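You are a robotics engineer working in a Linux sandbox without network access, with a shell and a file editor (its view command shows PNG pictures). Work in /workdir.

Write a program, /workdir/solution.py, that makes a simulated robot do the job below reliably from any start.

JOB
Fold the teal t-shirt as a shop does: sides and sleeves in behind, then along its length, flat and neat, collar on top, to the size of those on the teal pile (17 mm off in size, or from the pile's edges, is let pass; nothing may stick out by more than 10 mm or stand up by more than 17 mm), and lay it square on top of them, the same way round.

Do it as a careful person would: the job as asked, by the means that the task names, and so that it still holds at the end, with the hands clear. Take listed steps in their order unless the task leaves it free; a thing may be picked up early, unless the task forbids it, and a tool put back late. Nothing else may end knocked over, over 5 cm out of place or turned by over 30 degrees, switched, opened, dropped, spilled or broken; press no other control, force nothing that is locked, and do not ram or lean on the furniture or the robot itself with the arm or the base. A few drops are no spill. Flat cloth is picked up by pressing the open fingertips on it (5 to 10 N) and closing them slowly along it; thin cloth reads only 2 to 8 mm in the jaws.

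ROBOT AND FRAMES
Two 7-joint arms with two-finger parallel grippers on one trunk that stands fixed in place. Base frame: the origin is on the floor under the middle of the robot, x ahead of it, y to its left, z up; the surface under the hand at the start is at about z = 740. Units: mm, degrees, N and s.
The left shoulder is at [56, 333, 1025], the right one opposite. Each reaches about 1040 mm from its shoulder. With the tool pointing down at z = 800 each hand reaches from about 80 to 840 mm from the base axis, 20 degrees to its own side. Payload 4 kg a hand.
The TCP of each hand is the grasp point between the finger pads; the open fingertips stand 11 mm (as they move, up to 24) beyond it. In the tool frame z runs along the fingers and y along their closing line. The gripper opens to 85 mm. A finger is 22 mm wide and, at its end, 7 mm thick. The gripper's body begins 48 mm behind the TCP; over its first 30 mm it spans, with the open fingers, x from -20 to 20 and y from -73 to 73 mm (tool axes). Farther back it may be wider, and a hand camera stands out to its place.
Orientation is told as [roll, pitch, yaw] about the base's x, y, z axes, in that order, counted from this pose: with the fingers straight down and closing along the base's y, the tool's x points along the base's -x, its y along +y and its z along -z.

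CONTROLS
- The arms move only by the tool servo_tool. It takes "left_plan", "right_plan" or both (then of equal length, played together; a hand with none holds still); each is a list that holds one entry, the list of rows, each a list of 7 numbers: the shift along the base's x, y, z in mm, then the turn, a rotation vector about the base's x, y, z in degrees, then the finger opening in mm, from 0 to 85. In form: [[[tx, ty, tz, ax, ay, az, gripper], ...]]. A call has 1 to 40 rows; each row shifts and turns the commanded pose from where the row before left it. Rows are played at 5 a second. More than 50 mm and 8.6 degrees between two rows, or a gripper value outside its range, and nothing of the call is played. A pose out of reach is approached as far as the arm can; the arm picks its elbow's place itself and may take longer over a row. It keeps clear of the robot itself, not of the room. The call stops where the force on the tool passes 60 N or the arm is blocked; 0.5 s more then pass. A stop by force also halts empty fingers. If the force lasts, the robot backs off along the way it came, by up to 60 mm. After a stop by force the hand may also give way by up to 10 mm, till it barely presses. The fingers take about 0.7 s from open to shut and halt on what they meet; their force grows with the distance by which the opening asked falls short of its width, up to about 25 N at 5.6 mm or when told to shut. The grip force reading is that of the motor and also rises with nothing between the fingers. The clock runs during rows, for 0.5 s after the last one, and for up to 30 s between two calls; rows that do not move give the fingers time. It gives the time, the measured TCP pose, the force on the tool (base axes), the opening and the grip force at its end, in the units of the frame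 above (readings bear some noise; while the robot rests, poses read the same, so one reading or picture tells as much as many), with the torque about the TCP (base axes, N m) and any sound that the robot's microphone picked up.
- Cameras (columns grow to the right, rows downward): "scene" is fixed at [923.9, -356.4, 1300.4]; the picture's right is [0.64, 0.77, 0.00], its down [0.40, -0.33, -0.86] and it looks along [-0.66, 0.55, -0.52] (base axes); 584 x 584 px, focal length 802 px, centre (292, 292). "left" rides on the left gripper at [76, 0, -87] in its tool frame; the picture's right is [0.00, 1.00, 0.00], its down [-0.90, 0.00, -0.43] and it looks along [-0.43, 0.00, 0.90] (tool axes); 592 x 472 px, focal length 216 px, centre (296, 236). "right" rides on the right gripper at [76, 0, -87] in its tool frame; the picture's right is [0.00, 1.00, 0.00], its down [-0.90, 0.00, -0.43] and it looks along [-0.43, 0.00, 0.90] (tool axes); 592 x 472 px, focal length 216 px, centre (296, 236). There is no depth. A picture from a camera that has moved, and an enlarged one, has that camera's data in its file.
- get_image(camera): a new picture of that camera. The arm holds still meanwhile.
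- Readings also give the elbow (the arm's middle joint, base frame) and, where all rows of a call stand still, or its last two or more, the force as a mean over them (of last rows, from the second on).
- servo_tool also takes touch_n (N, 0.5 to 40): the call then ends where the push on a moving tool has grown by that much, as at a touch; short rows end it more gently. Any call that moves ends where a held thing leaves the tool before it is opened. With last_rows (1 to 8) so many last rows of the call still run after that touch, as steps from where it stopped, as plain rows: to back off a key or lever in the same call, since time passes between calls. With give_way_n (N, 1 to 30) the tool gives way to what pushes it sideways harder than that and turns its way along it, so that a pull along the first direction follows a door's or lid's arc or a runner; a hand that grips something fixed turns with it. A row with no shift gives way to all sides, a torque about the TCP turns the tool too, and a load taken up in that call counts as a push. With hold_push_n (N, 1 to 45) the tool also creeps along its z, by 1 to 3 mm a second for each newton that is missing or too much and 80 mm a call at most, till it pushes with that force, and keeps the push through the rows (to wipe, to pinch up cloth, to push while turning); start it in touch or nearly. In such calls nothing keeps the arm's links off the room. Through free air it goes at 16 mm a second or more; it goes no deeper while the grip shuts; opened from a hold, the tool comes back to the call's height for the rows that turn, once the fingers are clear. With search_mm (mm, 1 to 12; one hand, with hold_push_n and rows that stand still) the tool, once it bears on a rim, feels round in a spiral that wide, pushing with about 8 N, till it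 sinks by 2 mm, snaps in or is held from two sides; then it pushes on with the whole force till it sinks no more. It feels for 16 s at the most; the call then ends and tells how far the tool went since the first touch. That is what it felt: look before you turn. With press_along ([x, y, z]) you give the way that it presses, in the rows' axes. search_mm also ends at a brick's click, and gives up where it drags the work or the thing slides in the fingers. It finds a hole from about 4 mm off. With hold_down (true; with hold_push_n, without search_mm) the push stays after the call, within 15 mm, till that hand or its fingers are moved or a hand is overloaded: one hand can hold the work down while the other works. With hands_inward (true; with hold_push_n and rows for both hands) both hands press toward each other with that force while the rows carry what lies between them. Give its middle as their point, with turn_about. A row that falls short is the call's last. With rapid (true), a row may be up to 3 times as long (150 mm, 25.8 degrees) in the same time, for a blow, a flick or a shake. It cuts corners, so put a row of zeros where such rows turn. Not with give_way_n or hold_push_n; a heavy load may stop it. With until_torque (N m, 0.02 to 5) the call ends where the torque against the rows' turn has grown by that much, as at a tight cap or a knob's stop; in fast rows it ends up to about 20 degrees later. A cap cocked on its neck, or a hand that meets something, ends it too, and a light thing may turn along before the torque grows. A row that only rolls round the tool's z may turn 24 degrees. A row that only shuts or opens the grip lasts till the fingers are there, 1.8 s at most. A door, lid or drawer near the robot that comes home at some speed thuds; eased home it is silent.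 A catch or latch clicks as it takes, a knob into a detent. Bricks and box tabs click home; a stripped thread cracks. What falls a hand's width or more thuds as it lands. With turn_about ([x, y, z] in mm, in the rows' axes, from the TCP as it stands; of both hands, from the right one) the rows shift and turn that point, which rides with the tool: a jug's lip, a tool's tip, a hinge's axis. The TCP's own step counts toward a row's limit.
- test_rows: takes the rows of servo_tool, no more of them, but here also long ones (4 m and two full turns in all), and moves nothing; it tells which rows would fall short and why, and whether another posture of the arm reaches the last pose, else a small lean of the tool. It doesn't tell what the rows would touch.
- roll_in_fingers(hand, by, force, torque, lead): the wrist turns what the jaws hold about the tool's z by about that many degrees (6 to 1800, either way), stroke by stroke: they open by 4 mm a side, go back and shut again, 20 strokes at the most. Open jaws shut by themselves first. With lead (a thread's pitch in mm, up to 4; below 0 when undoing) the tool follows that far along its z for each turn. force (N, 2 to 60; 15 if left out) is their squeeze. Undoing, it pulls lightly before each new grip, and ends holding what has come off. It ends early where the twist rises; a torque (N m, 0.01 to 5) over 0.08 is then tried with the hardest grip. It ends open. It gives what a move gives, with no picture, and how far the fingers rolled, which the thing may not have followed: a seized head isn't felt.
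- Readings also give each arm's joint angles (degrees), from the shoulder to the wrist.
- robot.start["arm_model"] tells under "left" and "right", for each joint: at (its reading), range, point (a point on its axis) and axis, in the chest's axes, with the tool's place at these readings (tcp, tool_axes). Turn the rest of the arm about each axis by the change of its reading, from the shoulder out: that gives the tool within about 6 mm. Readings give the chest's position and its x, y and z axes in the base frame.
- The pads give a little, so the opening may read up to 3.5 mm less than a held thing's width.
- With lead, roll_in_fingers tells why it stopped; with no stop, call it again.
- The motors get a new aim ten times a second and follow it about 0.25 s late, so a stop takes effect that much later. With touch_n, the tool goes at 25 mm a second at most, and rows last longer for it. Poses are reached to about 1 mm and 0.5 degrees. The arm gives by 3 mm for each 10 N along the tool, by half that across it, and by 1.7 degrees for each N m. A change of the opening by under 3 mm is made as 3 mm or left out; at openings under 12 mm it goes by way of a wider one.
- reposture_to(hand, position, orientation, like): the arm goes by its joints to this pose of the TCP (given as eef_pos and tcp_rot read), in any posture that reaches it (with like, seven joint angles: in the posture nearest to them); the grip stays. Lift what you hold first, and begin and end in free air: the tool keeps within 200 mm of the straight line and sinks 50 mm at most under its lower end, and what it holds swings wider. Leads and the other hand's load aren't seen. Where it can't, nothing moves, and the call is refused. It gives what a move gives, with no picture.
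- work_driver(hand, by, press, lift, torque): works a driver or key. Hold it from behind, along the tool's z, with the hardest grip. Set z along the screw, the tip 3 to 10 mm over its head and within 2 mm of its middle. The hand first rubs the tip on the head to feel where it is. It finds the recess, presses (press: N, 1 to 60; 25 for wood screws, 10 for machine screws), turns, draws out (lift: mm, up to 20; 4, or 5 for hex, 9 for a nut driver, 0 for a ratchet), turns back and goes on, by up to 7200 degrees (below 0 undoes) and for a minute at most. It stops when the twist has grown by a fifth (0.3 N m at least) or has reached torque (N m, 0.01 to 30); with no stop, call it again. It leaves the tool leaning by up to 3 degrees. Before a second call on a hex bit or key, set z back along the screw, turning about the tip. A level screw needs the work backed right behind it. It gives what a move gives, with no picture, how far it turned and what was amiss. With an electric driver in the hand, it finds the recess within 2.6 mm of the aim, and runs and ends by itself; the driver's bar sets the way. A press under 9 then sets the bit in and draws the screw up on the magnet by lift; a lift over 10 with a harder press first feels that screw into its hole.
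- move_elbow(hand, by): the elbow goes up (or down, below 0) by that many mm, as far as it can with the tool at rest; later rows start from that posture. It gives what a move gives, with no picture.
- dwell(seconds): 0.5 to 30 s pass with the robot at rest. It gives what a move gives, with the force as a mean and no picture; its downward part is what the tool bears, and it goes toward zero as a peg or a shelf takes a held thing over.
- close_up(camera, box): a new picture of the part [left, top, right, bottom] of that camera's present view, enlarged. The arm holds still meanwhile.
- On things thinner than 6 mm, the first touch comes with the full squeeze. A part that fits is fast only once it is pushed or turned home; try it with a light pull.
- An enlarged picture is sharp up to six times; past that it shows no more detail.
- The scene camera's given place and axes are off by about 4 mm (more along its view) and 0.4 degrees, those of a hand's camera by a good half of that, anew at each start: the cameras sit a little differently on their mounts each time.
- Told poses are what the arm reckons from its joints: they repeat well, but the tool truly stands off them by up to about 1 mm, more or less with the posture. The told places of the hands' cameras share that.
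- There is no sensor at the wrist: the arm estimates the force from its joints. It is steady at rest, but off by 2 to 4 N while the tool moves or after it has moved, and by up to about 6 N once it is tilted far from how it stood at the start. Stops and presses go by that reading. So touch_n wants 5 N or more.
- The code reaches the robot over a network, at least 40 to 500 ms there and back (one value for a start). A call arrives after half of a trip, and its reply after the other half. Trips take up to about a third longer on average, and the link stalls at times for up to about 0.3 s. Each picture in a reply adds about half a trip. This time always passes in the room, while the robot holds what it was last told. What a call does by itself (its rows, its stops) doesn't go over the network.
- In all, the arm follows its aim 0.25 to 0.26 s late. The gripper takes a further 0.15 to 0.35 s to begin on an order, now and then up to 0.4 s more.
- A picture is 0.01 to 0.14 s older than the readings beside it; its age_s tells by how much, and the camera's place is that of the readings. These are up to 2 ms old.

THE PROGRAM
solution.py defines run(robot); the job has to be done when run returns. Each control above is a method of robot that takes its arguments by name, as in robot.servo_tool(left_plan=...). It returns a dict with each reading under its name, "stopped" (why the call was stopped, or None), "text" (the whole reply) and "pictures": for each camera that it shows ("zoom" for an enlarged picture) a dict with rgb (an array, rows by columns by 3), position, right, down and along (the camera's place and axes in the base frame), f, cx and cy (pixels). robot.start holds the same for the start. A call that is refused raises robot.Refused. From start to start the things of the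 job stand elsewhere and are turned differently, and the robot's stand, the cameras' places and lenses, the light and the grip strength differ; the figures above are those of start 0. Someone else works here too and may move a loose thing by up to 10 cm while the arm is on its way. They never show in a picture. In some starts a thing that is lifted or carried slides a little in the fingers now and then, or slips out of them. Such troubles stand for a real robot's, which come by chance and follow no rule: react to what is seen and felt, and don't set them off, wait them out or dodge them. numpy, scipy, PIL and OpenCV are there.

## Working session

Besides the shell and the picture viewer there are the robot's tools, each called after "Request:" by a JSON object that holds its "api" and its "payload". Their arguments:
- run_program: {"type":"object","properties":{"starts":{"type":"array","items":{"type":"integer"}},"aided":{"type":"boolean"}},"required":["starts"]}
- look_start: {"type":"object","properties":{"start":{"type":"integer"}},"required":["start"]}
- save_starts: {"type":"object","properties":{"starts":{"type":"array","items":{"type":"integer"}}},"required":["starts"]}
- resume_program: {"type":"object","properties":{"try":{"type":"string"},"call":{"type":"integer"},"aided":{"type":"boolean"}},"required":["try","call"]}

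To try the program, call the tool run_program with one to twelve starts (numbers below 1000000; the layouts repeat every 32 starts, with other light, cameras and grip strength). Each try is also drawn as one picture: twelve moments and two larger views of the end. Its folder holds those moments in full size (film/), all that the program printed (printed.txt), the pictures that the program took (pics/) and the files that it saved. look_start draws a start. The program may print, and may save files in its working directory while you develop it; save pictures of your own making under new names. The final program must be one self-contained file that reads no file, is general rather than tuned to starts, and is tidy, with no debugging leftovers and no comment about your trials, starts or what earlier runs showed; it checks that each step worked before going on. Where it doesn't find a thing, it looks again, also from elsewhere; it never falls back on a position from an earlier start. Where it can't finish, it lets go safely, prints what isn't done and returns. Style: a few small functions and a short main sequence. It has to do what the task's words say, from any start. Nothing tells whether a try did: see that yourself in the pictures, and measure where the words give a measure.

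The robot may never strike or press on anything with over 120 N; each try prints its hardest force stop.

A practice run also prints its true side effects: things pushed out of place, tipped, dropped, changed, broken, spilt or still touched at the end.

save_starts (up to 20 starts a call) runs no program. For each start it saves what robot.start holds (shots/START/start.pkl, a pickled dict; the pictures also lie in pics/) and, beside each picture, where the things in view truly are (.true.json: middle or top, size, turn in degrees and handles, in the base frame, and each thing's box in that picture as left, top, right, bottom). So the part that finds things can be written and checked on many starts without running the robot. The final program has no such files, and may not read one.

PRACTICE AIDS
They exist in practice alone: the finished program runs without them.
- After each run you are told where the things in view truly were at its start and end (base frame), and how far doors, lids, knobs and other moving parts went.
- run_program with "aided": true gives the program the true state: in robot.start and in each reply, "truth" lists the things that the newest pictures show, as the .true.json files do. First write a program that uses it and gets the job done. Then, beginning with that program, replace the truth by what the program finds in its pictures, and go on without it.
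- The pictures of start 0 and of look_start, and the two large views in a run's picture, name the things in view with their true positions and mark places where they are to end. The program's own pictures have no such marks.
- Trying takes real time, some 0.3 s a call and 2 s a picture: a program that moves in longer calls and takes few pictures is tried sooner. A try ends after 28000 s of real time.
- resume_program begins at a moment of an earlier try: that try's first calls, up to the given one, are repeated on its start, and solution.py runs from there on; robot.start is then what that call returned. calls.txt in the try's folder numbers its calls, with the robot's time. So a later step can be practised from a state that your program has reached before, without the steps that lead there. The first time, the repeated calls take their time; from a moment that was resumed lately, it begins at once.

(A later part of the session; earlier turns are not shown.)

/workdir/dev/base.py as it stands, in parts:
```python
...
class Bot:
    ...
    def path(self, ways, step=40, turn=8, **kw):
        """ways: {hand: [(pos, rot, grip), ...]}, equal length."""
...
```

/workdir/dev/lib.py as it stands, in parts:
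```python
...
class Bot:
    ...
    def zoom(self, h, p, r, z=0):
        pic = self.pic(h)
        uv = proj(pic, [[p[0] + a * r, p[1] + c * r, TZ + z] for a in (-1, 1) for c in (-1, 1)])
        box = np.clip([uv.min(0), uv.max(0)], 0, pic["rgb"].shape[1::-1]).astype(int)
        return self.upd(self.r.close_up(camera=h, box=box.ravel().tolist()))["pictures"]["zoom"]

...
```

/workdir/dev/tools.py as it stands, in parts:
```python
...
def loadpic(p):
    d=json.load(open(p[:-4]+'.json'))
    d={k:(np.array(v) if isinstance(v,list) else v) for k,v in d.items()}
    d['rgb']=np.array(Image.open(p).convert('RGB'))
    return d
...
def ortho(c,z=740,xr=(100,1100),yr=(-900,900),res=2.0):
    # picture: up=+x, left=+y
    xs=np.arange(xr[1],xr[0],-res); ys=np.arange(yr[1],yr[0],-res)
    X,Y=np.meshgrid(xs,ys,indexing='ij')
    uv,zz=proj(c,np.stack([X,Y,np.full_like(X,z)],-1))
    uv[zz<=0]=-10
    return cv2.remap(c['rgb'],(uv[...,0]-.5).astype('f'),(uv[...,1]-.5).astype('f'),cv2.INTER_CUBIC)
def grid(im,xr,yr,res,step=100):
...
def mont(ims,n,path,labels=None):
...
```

```bash
cd /workdir; ls; ls dev runs; cat dev/lib.py; cat dev/e6.py; cat dev/tools.py dev/v.py
```

```text
dev
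pics
runs
shots
solution.py
start0
dev:
base.py
e1.py
e2.py
e3.py
e4.py
e5.py
e6.py
lib.py
tools.py
v.py

runs:
002_start1
004_start9
005_start2
005_start22
005_start9
006_start13
006_start2
006_start22
006_start24
006_start25
006_start9
007_start9
008_start9
009_start0
009_start12
009_start13
009_start15
009_start17
009_start18
009_start19
009_start26
009_start27
009_start3
009_start4
009_start5
import time
import numpy as np
import cv2
from scipy.spatial.transform import Rotation as Rot

HANDS = ("left", "right")
SHOULDER = {"left": np.array([58., 333, 1025]), "right": np.array([58., -333, 1025])}
UPPER_ARM, FOREARM, HAND = 421., 314., 309.
TZ = 740.0
T0 = time.time()


def unit(deg):
    return np.array([np.cos(np.radians(deg)), np.sin(np.radians(deg))])


def heading(v):
    return float(np.degrees(np.arctan2(v[1], v[0])))


def wrap(deg):
    return (deg + 180) % 360 - 180


def turn(cam, lean):
    """Tool with its camera toward the heading cam, its fingers leaned by the vector lean (degrees)."""
    return Rot.from_rotvec([lean[1], -lean[0], 0], degrees=True) * Rot.from_euler("z", cam + 180, degrees=True)


def tcp(pose):
    """pose: x, y, height of the lowest fingertip edge over the table, cam, lean x, lean y, opening."""
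    R = turn(pose[3], pose[4:6])
    x, y, z = R.apply([[-1, 0, 0], [0, 1, 0], [0, 0, -1]])
    length = np.interp(pose[6], [20, 40, 60, 85], [24.2, 22.5, 18.7, 10.7])
    drop = -z[2] * length + 11 * abs(x[2]) + (pose[6] / 2 + 7) * abs(y[2])
    edge = z * length - x * 11 * np.clip(x[2] * 4, -1, 1)
    return np.array([pose[0] - edge[0], pose[1] - edge[1], TZ + pose[2] + drop]), R


def strain(h, pose):
    """How far (mm) the pose lies outside the arm's comfortable range."""
    p, R = tcp(pose)
    z = R.apply([0, 0, -1])
    w = p - HAND * z - SHOULDER[h]
    d = np.linalg.norm(w)
    if not 290 < d < 705:
        return max(d - 705, 290 - d) + 1
    along = (UPPER_ARM ** 2 - FOREARM ** 2 + d * d) / (2 * d)
    up = np.array([0, 0, 1]) - w * w[2] / d / d
    elbow = w * along / d + up / np.linalg.norm(up) * np.sqrt(UPPER_ARM ** 2 - along ** 2)
    return max(0, np.degrees(np.arccos((w - elbow) @ z / FOREARM)) - 106)


def pose(h, p, z, cam, g=0, tilt=0, free=False):
    """The pose nearest to the wished tilt that the arm reaches; unless free, both fingertips stay level."""
    if free:
        out = unit(heading(np.array(p) - SHOULDER[h][:2]))
        leans = [tilt * unit(cam) + out * k for k in range(0, 75, 3)]
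    else:
        leans = [unit(cam) * t for t in sorted(range(-24, 55, 3), key=lambda t: abs(t - tilt))]
    best = None
    for l in leans:
        q = np.array([p[0], p[1], z, cam, l[0], l[1], g], float)
        s = strain(h, q)
        if best is None or s < best[0]:
            best = (s, q)
        if s == 0:
            break
    return best[1]


class Bot:
    def __init__(self, robot):
        self.r = robot
        self.s = dict(robot.start)
        self.out = open("log.txt", "w")
        self.grip = {h: (85 if self.s[h + "_finger_gap"] > 60 else 30 if self.s[h + "_finger_gap"] > 20 else 0) for h in HANDS}

    def upd(self, rep):
        self.s.update(rep)
        return rep

    def say(self, *a):
        print(*a, file=self.out, flush=True)

    def log(self, tag=""):
        s = self.s
        i = lambda v: ",".join(f"{x:.0f}" for x in v)
        self.say(f"[{s['clock']:.0f}|{time.time()-T0:.0f}] {tag}", *(f"{h[0].upper()} {i(self.here(h)[:3])} F{i(s[h+'_wrist_force'])} g{s[h+'_finger_gap']}/{s[h+'_gripper_force']:.0f} e{i(s[h+'_elbow'][1:])} j{s[h+'_joint angles'][6]:.0f}" for h in HANDS), "STOP " + str(s["stopped"])[:70] if s["stopped"] else "", *[l[:170] for l in s["text"].split("\n") if "reach" in l or "sound" in l or "clear" in l])

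    def here(self, h):
        R = Rot.from_euler("xyz", self.s[h + "_tcp_rot"], degrees=True)
        z = R.apply([0, 0, -1])
        lean = unit(heading(z)) * np.degrees(np.arccos(np.clip(-z[2], -1, 1)))
        cam = heading((turn(-180, lean).inv() * R).apply([-1, 0, 0]))
        mid = heading(np.array(self.s[h + "_eef_pos"]) - SHOULDER[h]) + self.s[h + "_joint angles"][6] * (-1 if h == "left" else 1)
        q = np.array([0, 0, 0, mid + wrap(cam - mid), *lean, self.grip[h]])
        q[:3] = self.s[h + "_eef_pos"] - tcp(q)[0]
        return q

    def move(self, step=45, **ways):
        kw = {k: ways.pop(k) for k in list(ways) if k not in HANDS}
        cur = {h: self.here(h) for h in ways}
        rows = {h: [] for h in ways}
        for k in range(max(map(len, ways.values()))):
            goal = {h: ways[h][min(k, len(ways[h]) - 1)] for h in ways}
            n = max(1, *(int(np.ceil(max(np.linalg.norm(tcp(goal[h])[0] - tcp(cur[h])[0]) / step, np.linalg.norm((goal[h] - cur[h])[3:6]) / 7.8))) for h in ways))
            while True:
                part = {}
                for h in ways:
                    P = [tcp(cur[h] + (goal[h] - cur[h]) * i / n) for i in range(n + 1)]
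                    part[h] = np.array([[*(q[0] - p[0]), *(q[1] * p[1].inv()).as_rotvec(degrees=True), goal[h][6]] for p, q in zip(P, P[1:])])
                if all(np.linalg.norm(r[:, :3], axis=1).max() < 49.5 and np.linalg.norm(r[:, 3:6], axis=1).max() < 8.5 for r in part.values()):
                    break
                n += 1
            for h in ways:
                rows[h] += part[h].tolist()
            cur = goal
        for i in range(0, len(rows[h]), 40):
            rep = self.play({h: rows[h][i:i + 40] for h in rows}, **kw)
            if rep["stopped"]:
                break
        return rep

    def play(self, rows, **kw):
        for h in rows:
            self.grip[h] = rows[h][-1][6]
        return self.upd(self.r.servo_tool(**{h + "_plan": [np.array(rows[h], float).tolist()] for h in rows}, **kw))

    def pic(self, cam):
        return self.upd(self.r.get_image(camera=cam))["pictures"][cam]

    def zoom(self, h, p, r, z=0):
        pic = self.pic(h)
        uv = proj(pic, [[p[0] + a * r, p[1] + c * r, TZ + z] for a in (-1, 1) for c in (-1, 1)])
        box = np.clip([uv.min(0), uv.max(0)], 0, pic["rgb"].shape[1::-1]).astype(int)
        return self.upd(self.r.close_up(camera=h, box=box.ravel().tolist()))["pictures"]["zoom"]

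    def pinch(self, hands, n=7):
        e = 0.02
        self.play({h: [[0, 0, -3, 0, 0, 0, self.grip[h]]] * 2 + [[e, 0, 0, 0, 0, 0, self.grip[h]]] * 2 for h in hands}, hold_push_n=n, press_along=[0, 0, -1]); self.log("push")
        self.play({h: [[e, 0, 0, 0, 0, 0, 0]] * 5 for h in hands}, hold_push_n=n, press_along=[0, 0, -1]); self.log("shut")

    def over(self, h, p, height=520):
        """pose from which the camera looks down on p"""
        cam = heading(np.array(p) - SHOULDER[h][:2]) * 0
        return pose(h, np.array(p) - unit(cam) * 70, height - 120, cam, 85, 9)


def proj(c, P):
    d = np.asarray(P, float) - c["position"]
    z = d @ c["along"]
    return np.stack([c["cx"] + c["f"] * (d @ c["right"]) / z, c["cy"] + c["f"] * (d @ c["down"]) / z], -1)


def back(c, uv, z):
    uv = np.asarray(uv, float)
    r = c["along"] + (uv[..., :1] - c["cx"]) / c["f"] * c["right"] + (uv[..., 1:] - c["cy"]) / c["f"] * c["down"]
    return (c["position"] + (z - c["position"][2]) / r[..., 2:] * r)[..., :2]


def outline(pic, near, z=745):
    c = cv2.GaussianBlur(pic["rgb"], (3, 3), 0).astype(float) + 2
    m = ((2 * c[..., 0] < .62 * (c[..., 1] + c[..., 2])) & (c[..., 1] > .75 * c[..., 2]) & (c[..., 1] > 30)).astype(np.uint8)
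    m = cv2.morphologyEx(m, cv2.MORPH_OPEN, np.ones((3, 3)))
    cs = [back(pic, k[:, 0] + .5, z) for k in cv2.findContours(m, cv2.RETR_EXTERNAL, cv2.CHAIN_APPROX_NONE)[0] if cv2.contourArea(k) > 1500]
    return min(cs, key=lambda k: np.linalg.norm(k.mean(0) - near[:2]))


def shirt(b):
    t = [t for t in b.s["truth"] if t["name"] == "teal t-shirt"]
    return t[0] if t else None


def tell(b):
    t = shirt(b) if "truth" in b.s else None
    if t:
        b.say("   TRUE", np.array(t["own_corners"] + [t["neck"]]).astype(int).tolist(), t["top_z"], t["lies_open"], {k: v for k, v in t.items() if k not in ("own_corners", "neck", "top_z", "lies_open", "box", "name", "centre")})


def heap_frame(b):
    t = shirt(b)
    P = np.array(t["own_corners"] + [t["neck"], t["centre"]])[:, :2] @ [1, 1j]
    Q = np.array([[476, 80], [462, 59], [499, -1], [401, 73], [541, 44], [480, 50]]) @ [1, 1j]
    k = np.sum((P - P.mean()) * np.conj(Q - Q.mean())); k /= abs(k)
    def f(x, y):
        w = (x + 1j * y - Q.mean()) * k + P.mean()
        return np.array([w.real, w.imag])
    return f, np.degrees(np.angle(k))


def run(robot):
    b = Bot(robot)
    T = robot.start["truth"]
    heap = np.array([t for t in T if t["name"] == "teal t-shirt"][0]["centre"][:2])
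    pile = np.array([t for t in T if t["name"] != "teal t-shirt"][0]["centre"][:2])
    b.log("start"); b.say(b.here("left"), b.here("right"), b.s["left_joint angles"], b.s["right_joint angles"])
    L, R = b.here("left"), b.here("right")
    L[2] = R[2] = 370; L[0] = R[0] = 420
    b.move(left=[L], right=[R]); b.log("survey")
    b.pic("left"); b.pic("right")
    b.move(left=[b.over("left", heap, 420)], right=[b.over("right", pile, 460)]); b.log("over")
    b.say(b.here("left"), b.here("right"), b.s["left_joint angles"], b.s["right_joint angles"])
    b.zoom("left", heap, 170, 20); b.zoom("right", pile, 180, 60)
import json,pickle,numpy as np,cv2,glob,os
from PIL import Image
def loadpic(p):
    d=json.load(open(p[:-4]+'.json'))
    d={k:(np.array(v) if isinstance(v,list) else v) for k,v in d.items()}
    d['rgb']=np.array(Image.open(p).convert('RGB'))
    return d
def proj(c,P):
    d=np.asarray(P,float)-c['position']
    z=d@c['along']
    return np.stack([c['cx']+c['f']*(d@c['right'])/z,c['cy']+c['f']*(d@c['down'])/z],-1),z
def back(c,uv,z):
    uv=np.asarray(uv,float)
    r=c['along']+(uv[...,:1]-c['cx'])/c['f']*c['right']+(uv[...,1:]-c['cy'])/c['f']*c['down']
    t=(z-c['position'][2])/r[...,2:]
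    return c['position']+t*r
def ortho(c,z=740,xr=(100,1100),yr=(-900,900),res=2.0):
    # picture: up=+x, left=+y
    xs=np.arange(xr[1],xr[0],-res); ys=np.arange(yr[1],yr[0],-res)
    X,Y=np.meshgrid(xs,ys,indexing='ij')
    uv,zz=proj(c,np.stack([X,Y,np.full_like(X,z)],-1))
    uv[zz<=0]=-10
    return cv2.remap(c['rgb'],(uv[...,0]-.5).astype('f'),(uv[...,1]-.5).astype('f'),cv2.INTER_CUBIC)
def grid(im,xr,yr,res,step=100):
    im=im.copy()
    for x in range(int(np.ceil(xr[0]/step))*step,int(xr[1])+1,step):
        r=int((xr[1]-x)/res); cv2.line(im,(0,r),(12,r),(255,0,0),1); cv2.putText(im,str(x),(14,r+4),0,.35,(255,0,0),1)
        for y in range(int(np.ceil(yr[0]/step))*step,int(yr[1])+1,step):
            cv2.drawMarker(im,(int((yr[1]-y)/res),r),(255,0,0),0,4,1)
    for y in range(int(np.ceil(yr[0]/step))*step,int(yr[1])+1,step):
        cv2.putText(im,str(y),(int((yr[1]-y)/res)-12,10),0,.35,(255,0,0),1)
    return im
def mont(ims,n,path,labels=None):
    h=max(i.shape[0] for i in ims); w=max(i.shape[1] for i in ims)
    R=(len(ims)+n-1)//n
    W=np.zeros((R*h,n*w,3),np.uint8)
    for k,i in enumerate(ims):
        i=np.ascontiguousarray(i)
        if labels is not None: cv2.putText(i,str(labels[k]),(4,i.shape[0]-6),0,.5,(255,0,255),1)
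        W[k//n*h:k//n*h+i.shape[0],k%n*w:k%n*w+i.shape[1]]=i
    Image.fromarray(W).save(path,quality=88)
# usage: v.py run [n]  -> montage of a try's pictures (zooms as top views)
import sys; sys.path.insert(0,'/workdir/dev')
from tools import *
r=sorted(glob.glob('/workdir/runs/'+sys.argv[1]+'*'))[-1]
fs=[f for f in sorted(glob.glob(r+'/pics/*.png')) if '/000_' not in f]
keep=sys.argv[2].split(',') if len(sys.argv)>2 else ['zoom','scene']
fs=[f for f in fs if any(k in f for k in keep)]
ims=[]
for f in fs:
    c=loadpic(f)
    if 'zoom' in f and c['along'][2]<-.8:
        m=back(c,[296,236],745); res=(back(c,[296,0],745)-m); R=np.linalg.norm(res)*1.0
        xr=(m[0]-R,m[0]+R); yr=(m[1]-R,m[1]+R)
        ims.append(grid(ortho(c,float(os.environ.get('Z',745)),xr,yr,R/240),xr,yr,R/240,50))
    else: ims.append(cv2.resize(c['rgb'],(480,480*c['rgb'].shape[0]//c['rgb'].shape[1]),interpolation=cv2.INTER_AREA))
mont(ims,min(len(ims),4 if len(ims)>6 else 3),'/tmp/o.jpg',[os.path.basename(f)[:-4] for f in fs]); print(r)
```

```bash
cd /workdir; ls runs/009_start0/pics; cat > /tmp/m.py <<'E'
import sys; sys.path.insert(0,'/workdir/dev')
from tools import *
S=[0,3,4,5,12,13,15,17,18,19,26,27]
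ims=[];ims2=[]
for s in S:
    fs=sorted(glob.glob(f'runs/009_start{s}/pics/*zoom.png'))
    ims.append(cv2.resize(loadpic(fs[0])['rgb'],(444,354),interpolation=cv2.INTER_AREA))
    ims2.append(cv2.resize(loadpic(fs[1])['rgb'],(444,354),interpolation=cv2.INTER_AREA))
mont(ims,4,'/tmp/o.jpg',S); mont(ims2,4,'/tmp/o2.jpg',S)
E
python3 /tmp/m.py
```

```text
000_left.json
000_left.png
000_right.json
000_right.png
000_scene.json
000_scene.png
002_left.json
002_left.png
003_right.json
003_right.png
006_left.json
006_left.png
007_zoom.json
007_zoom.png
008_right.json
008_right.png
009_zoom.json
009_zoom.png
```

View /tmp/o.jpg

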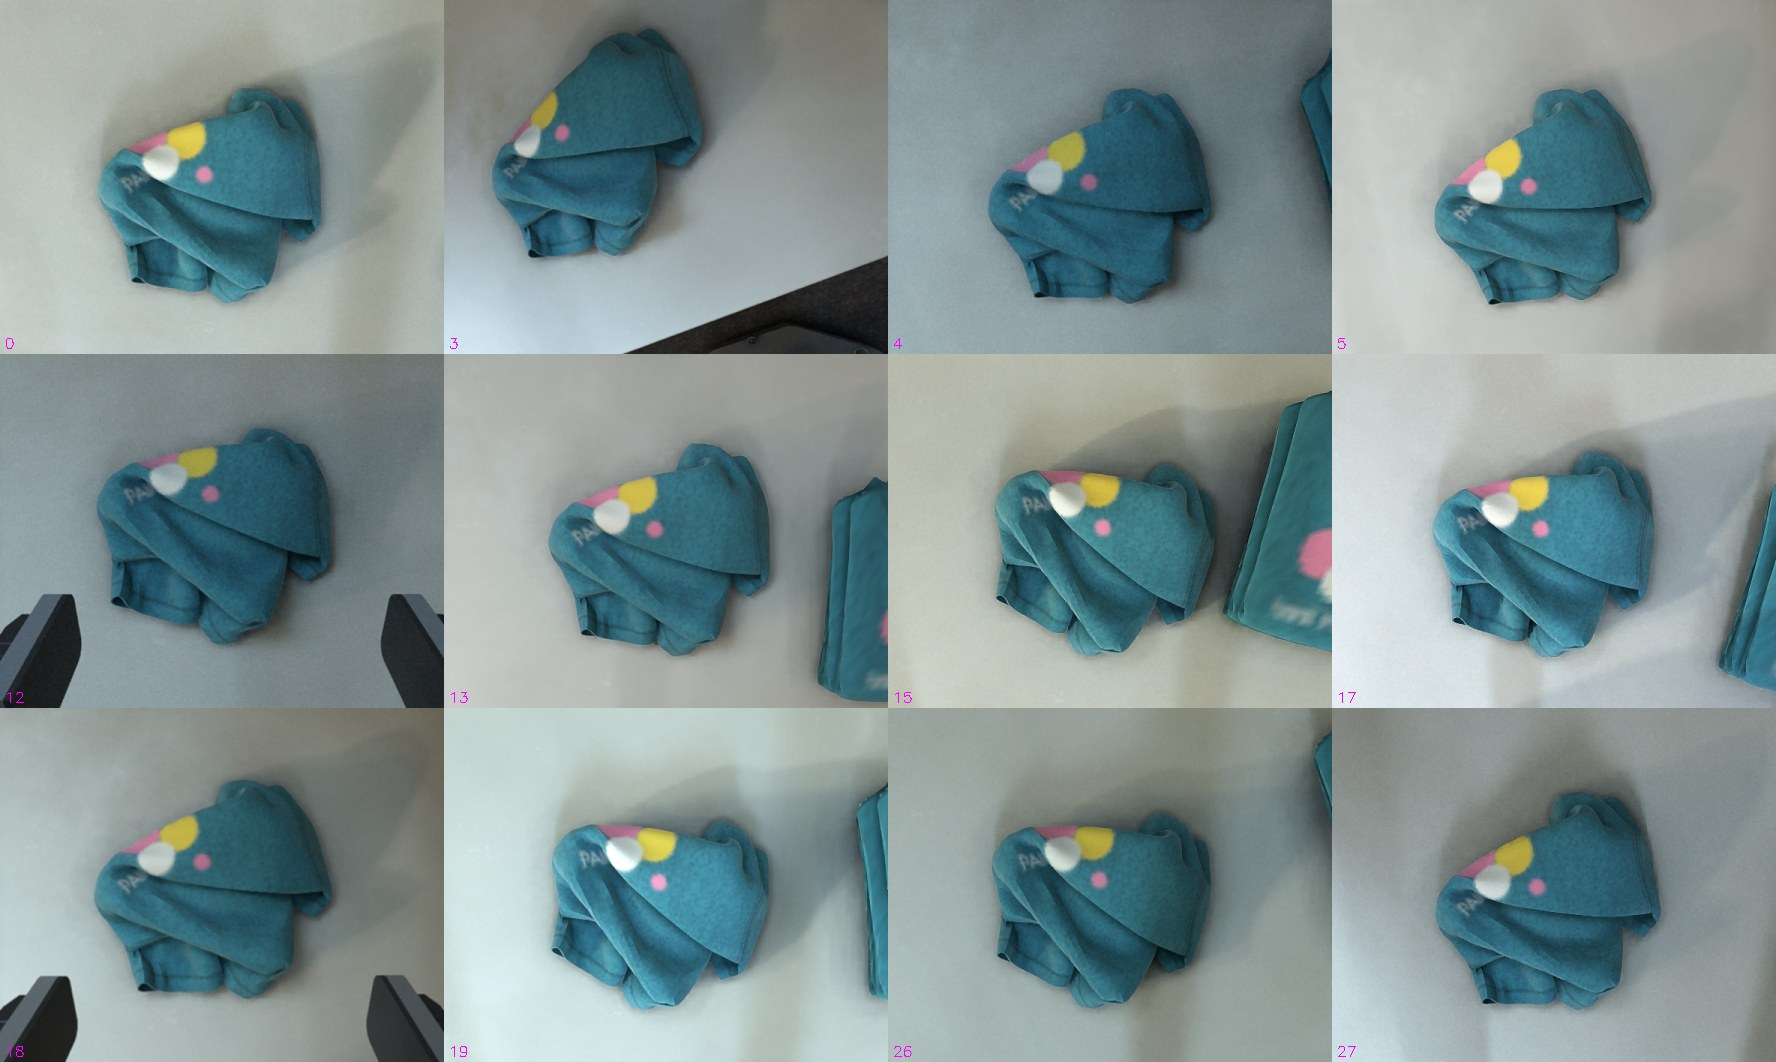

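View /tmp/o2.jpg

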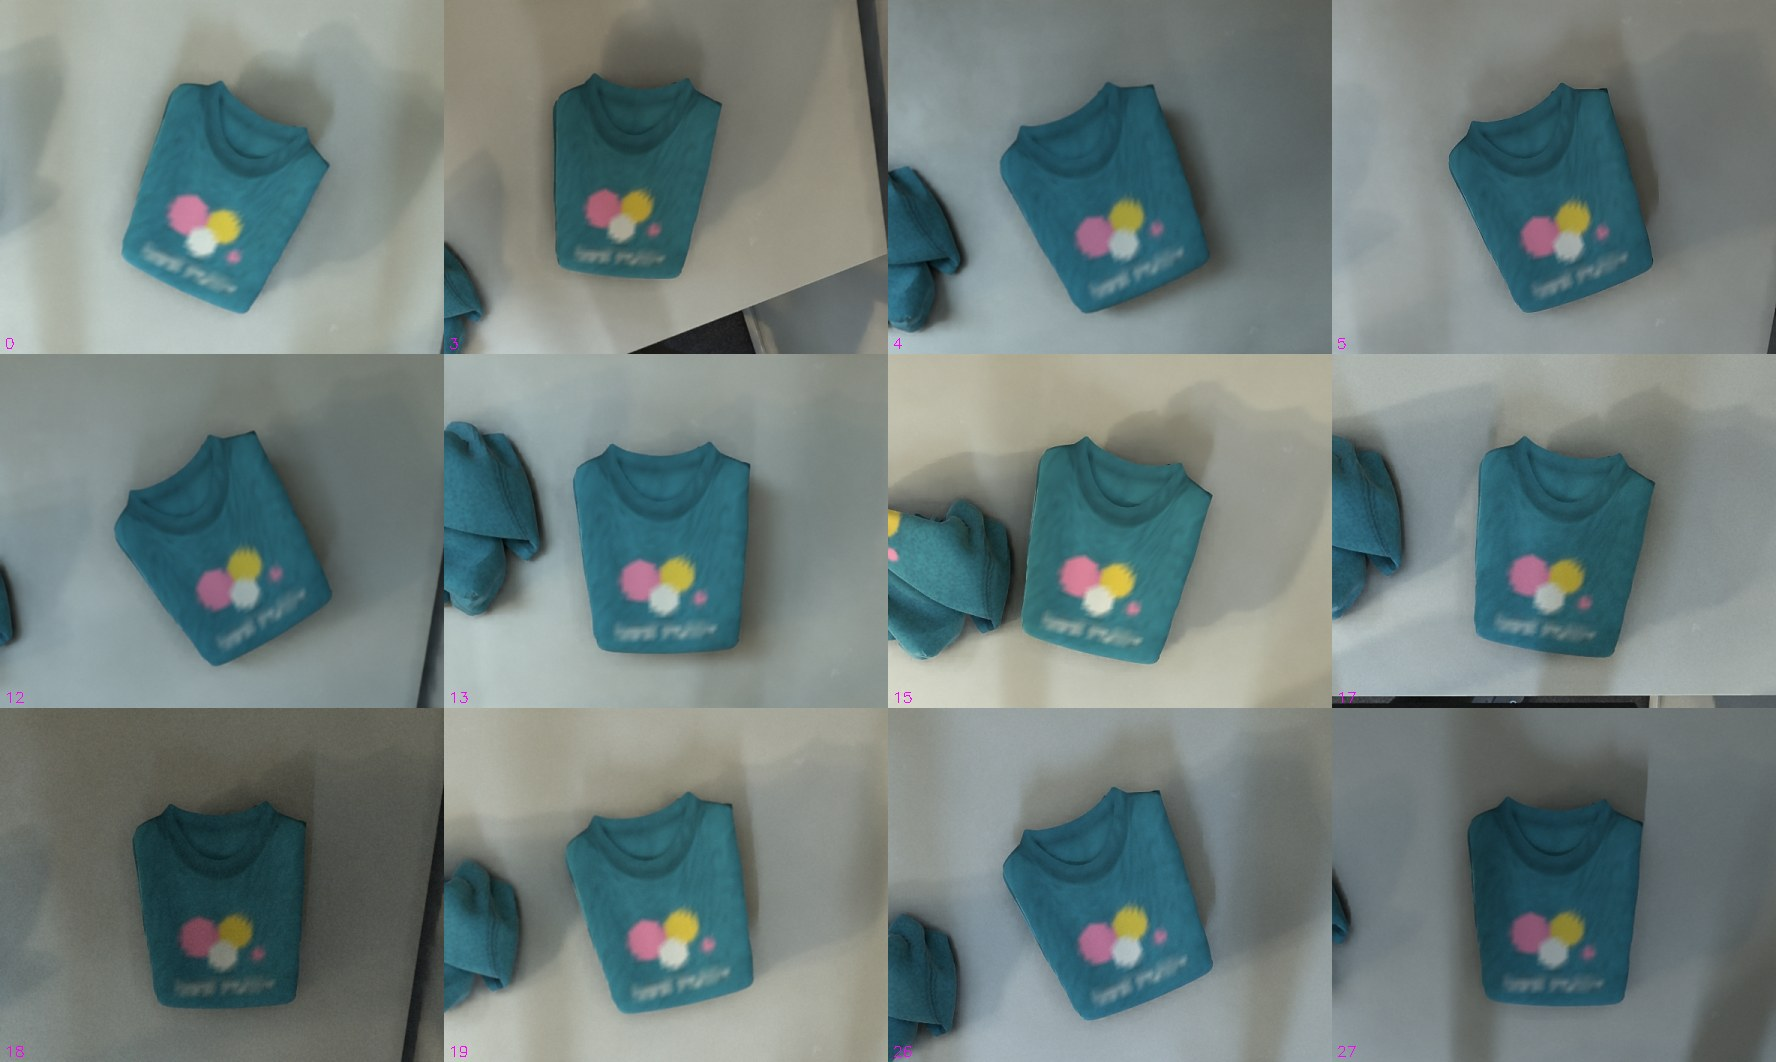

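```bash
cd /workdir; cat > /tmp/m.py <<'E'
import sys; sys.path.insert(0,'/workdir/dev')
from tools import *
S=[0,3,4,5,12,13,15,17,18,19,26,27]
ims=[]
xr=(0,1100); yr=(-1000,900); res=4
for s in S:
    a=ortho(loadpic(f'runs/009_start{s}/pics/002_left.png'),740,xr,yr,res)
    b=ortho(loadpic(f'runs/009_start{s}/pics/003_right.png'),740,xr,yr,res)
    k=int((yr[1]-50)/res)
    a[:,k:]=b[:,k:]
    ims.append(grid(a,xr,yr,res,200))
mont(ims,4,'/tmp/o.jpg',S)
ims=[]
for s in [0,3,12,18]:
    ims+= [cv2.resize(loadpic(f'runs/009_start{s}/pics/{n}.png')['rgb'],(444,354),interpolation=cv2.INTER_AREA) for n in ('002_left','003_right')]
mont(ims,4,'/tmp/o2.jpg')
E
python3 /tmp/m.py
```

```text
(no output)
```

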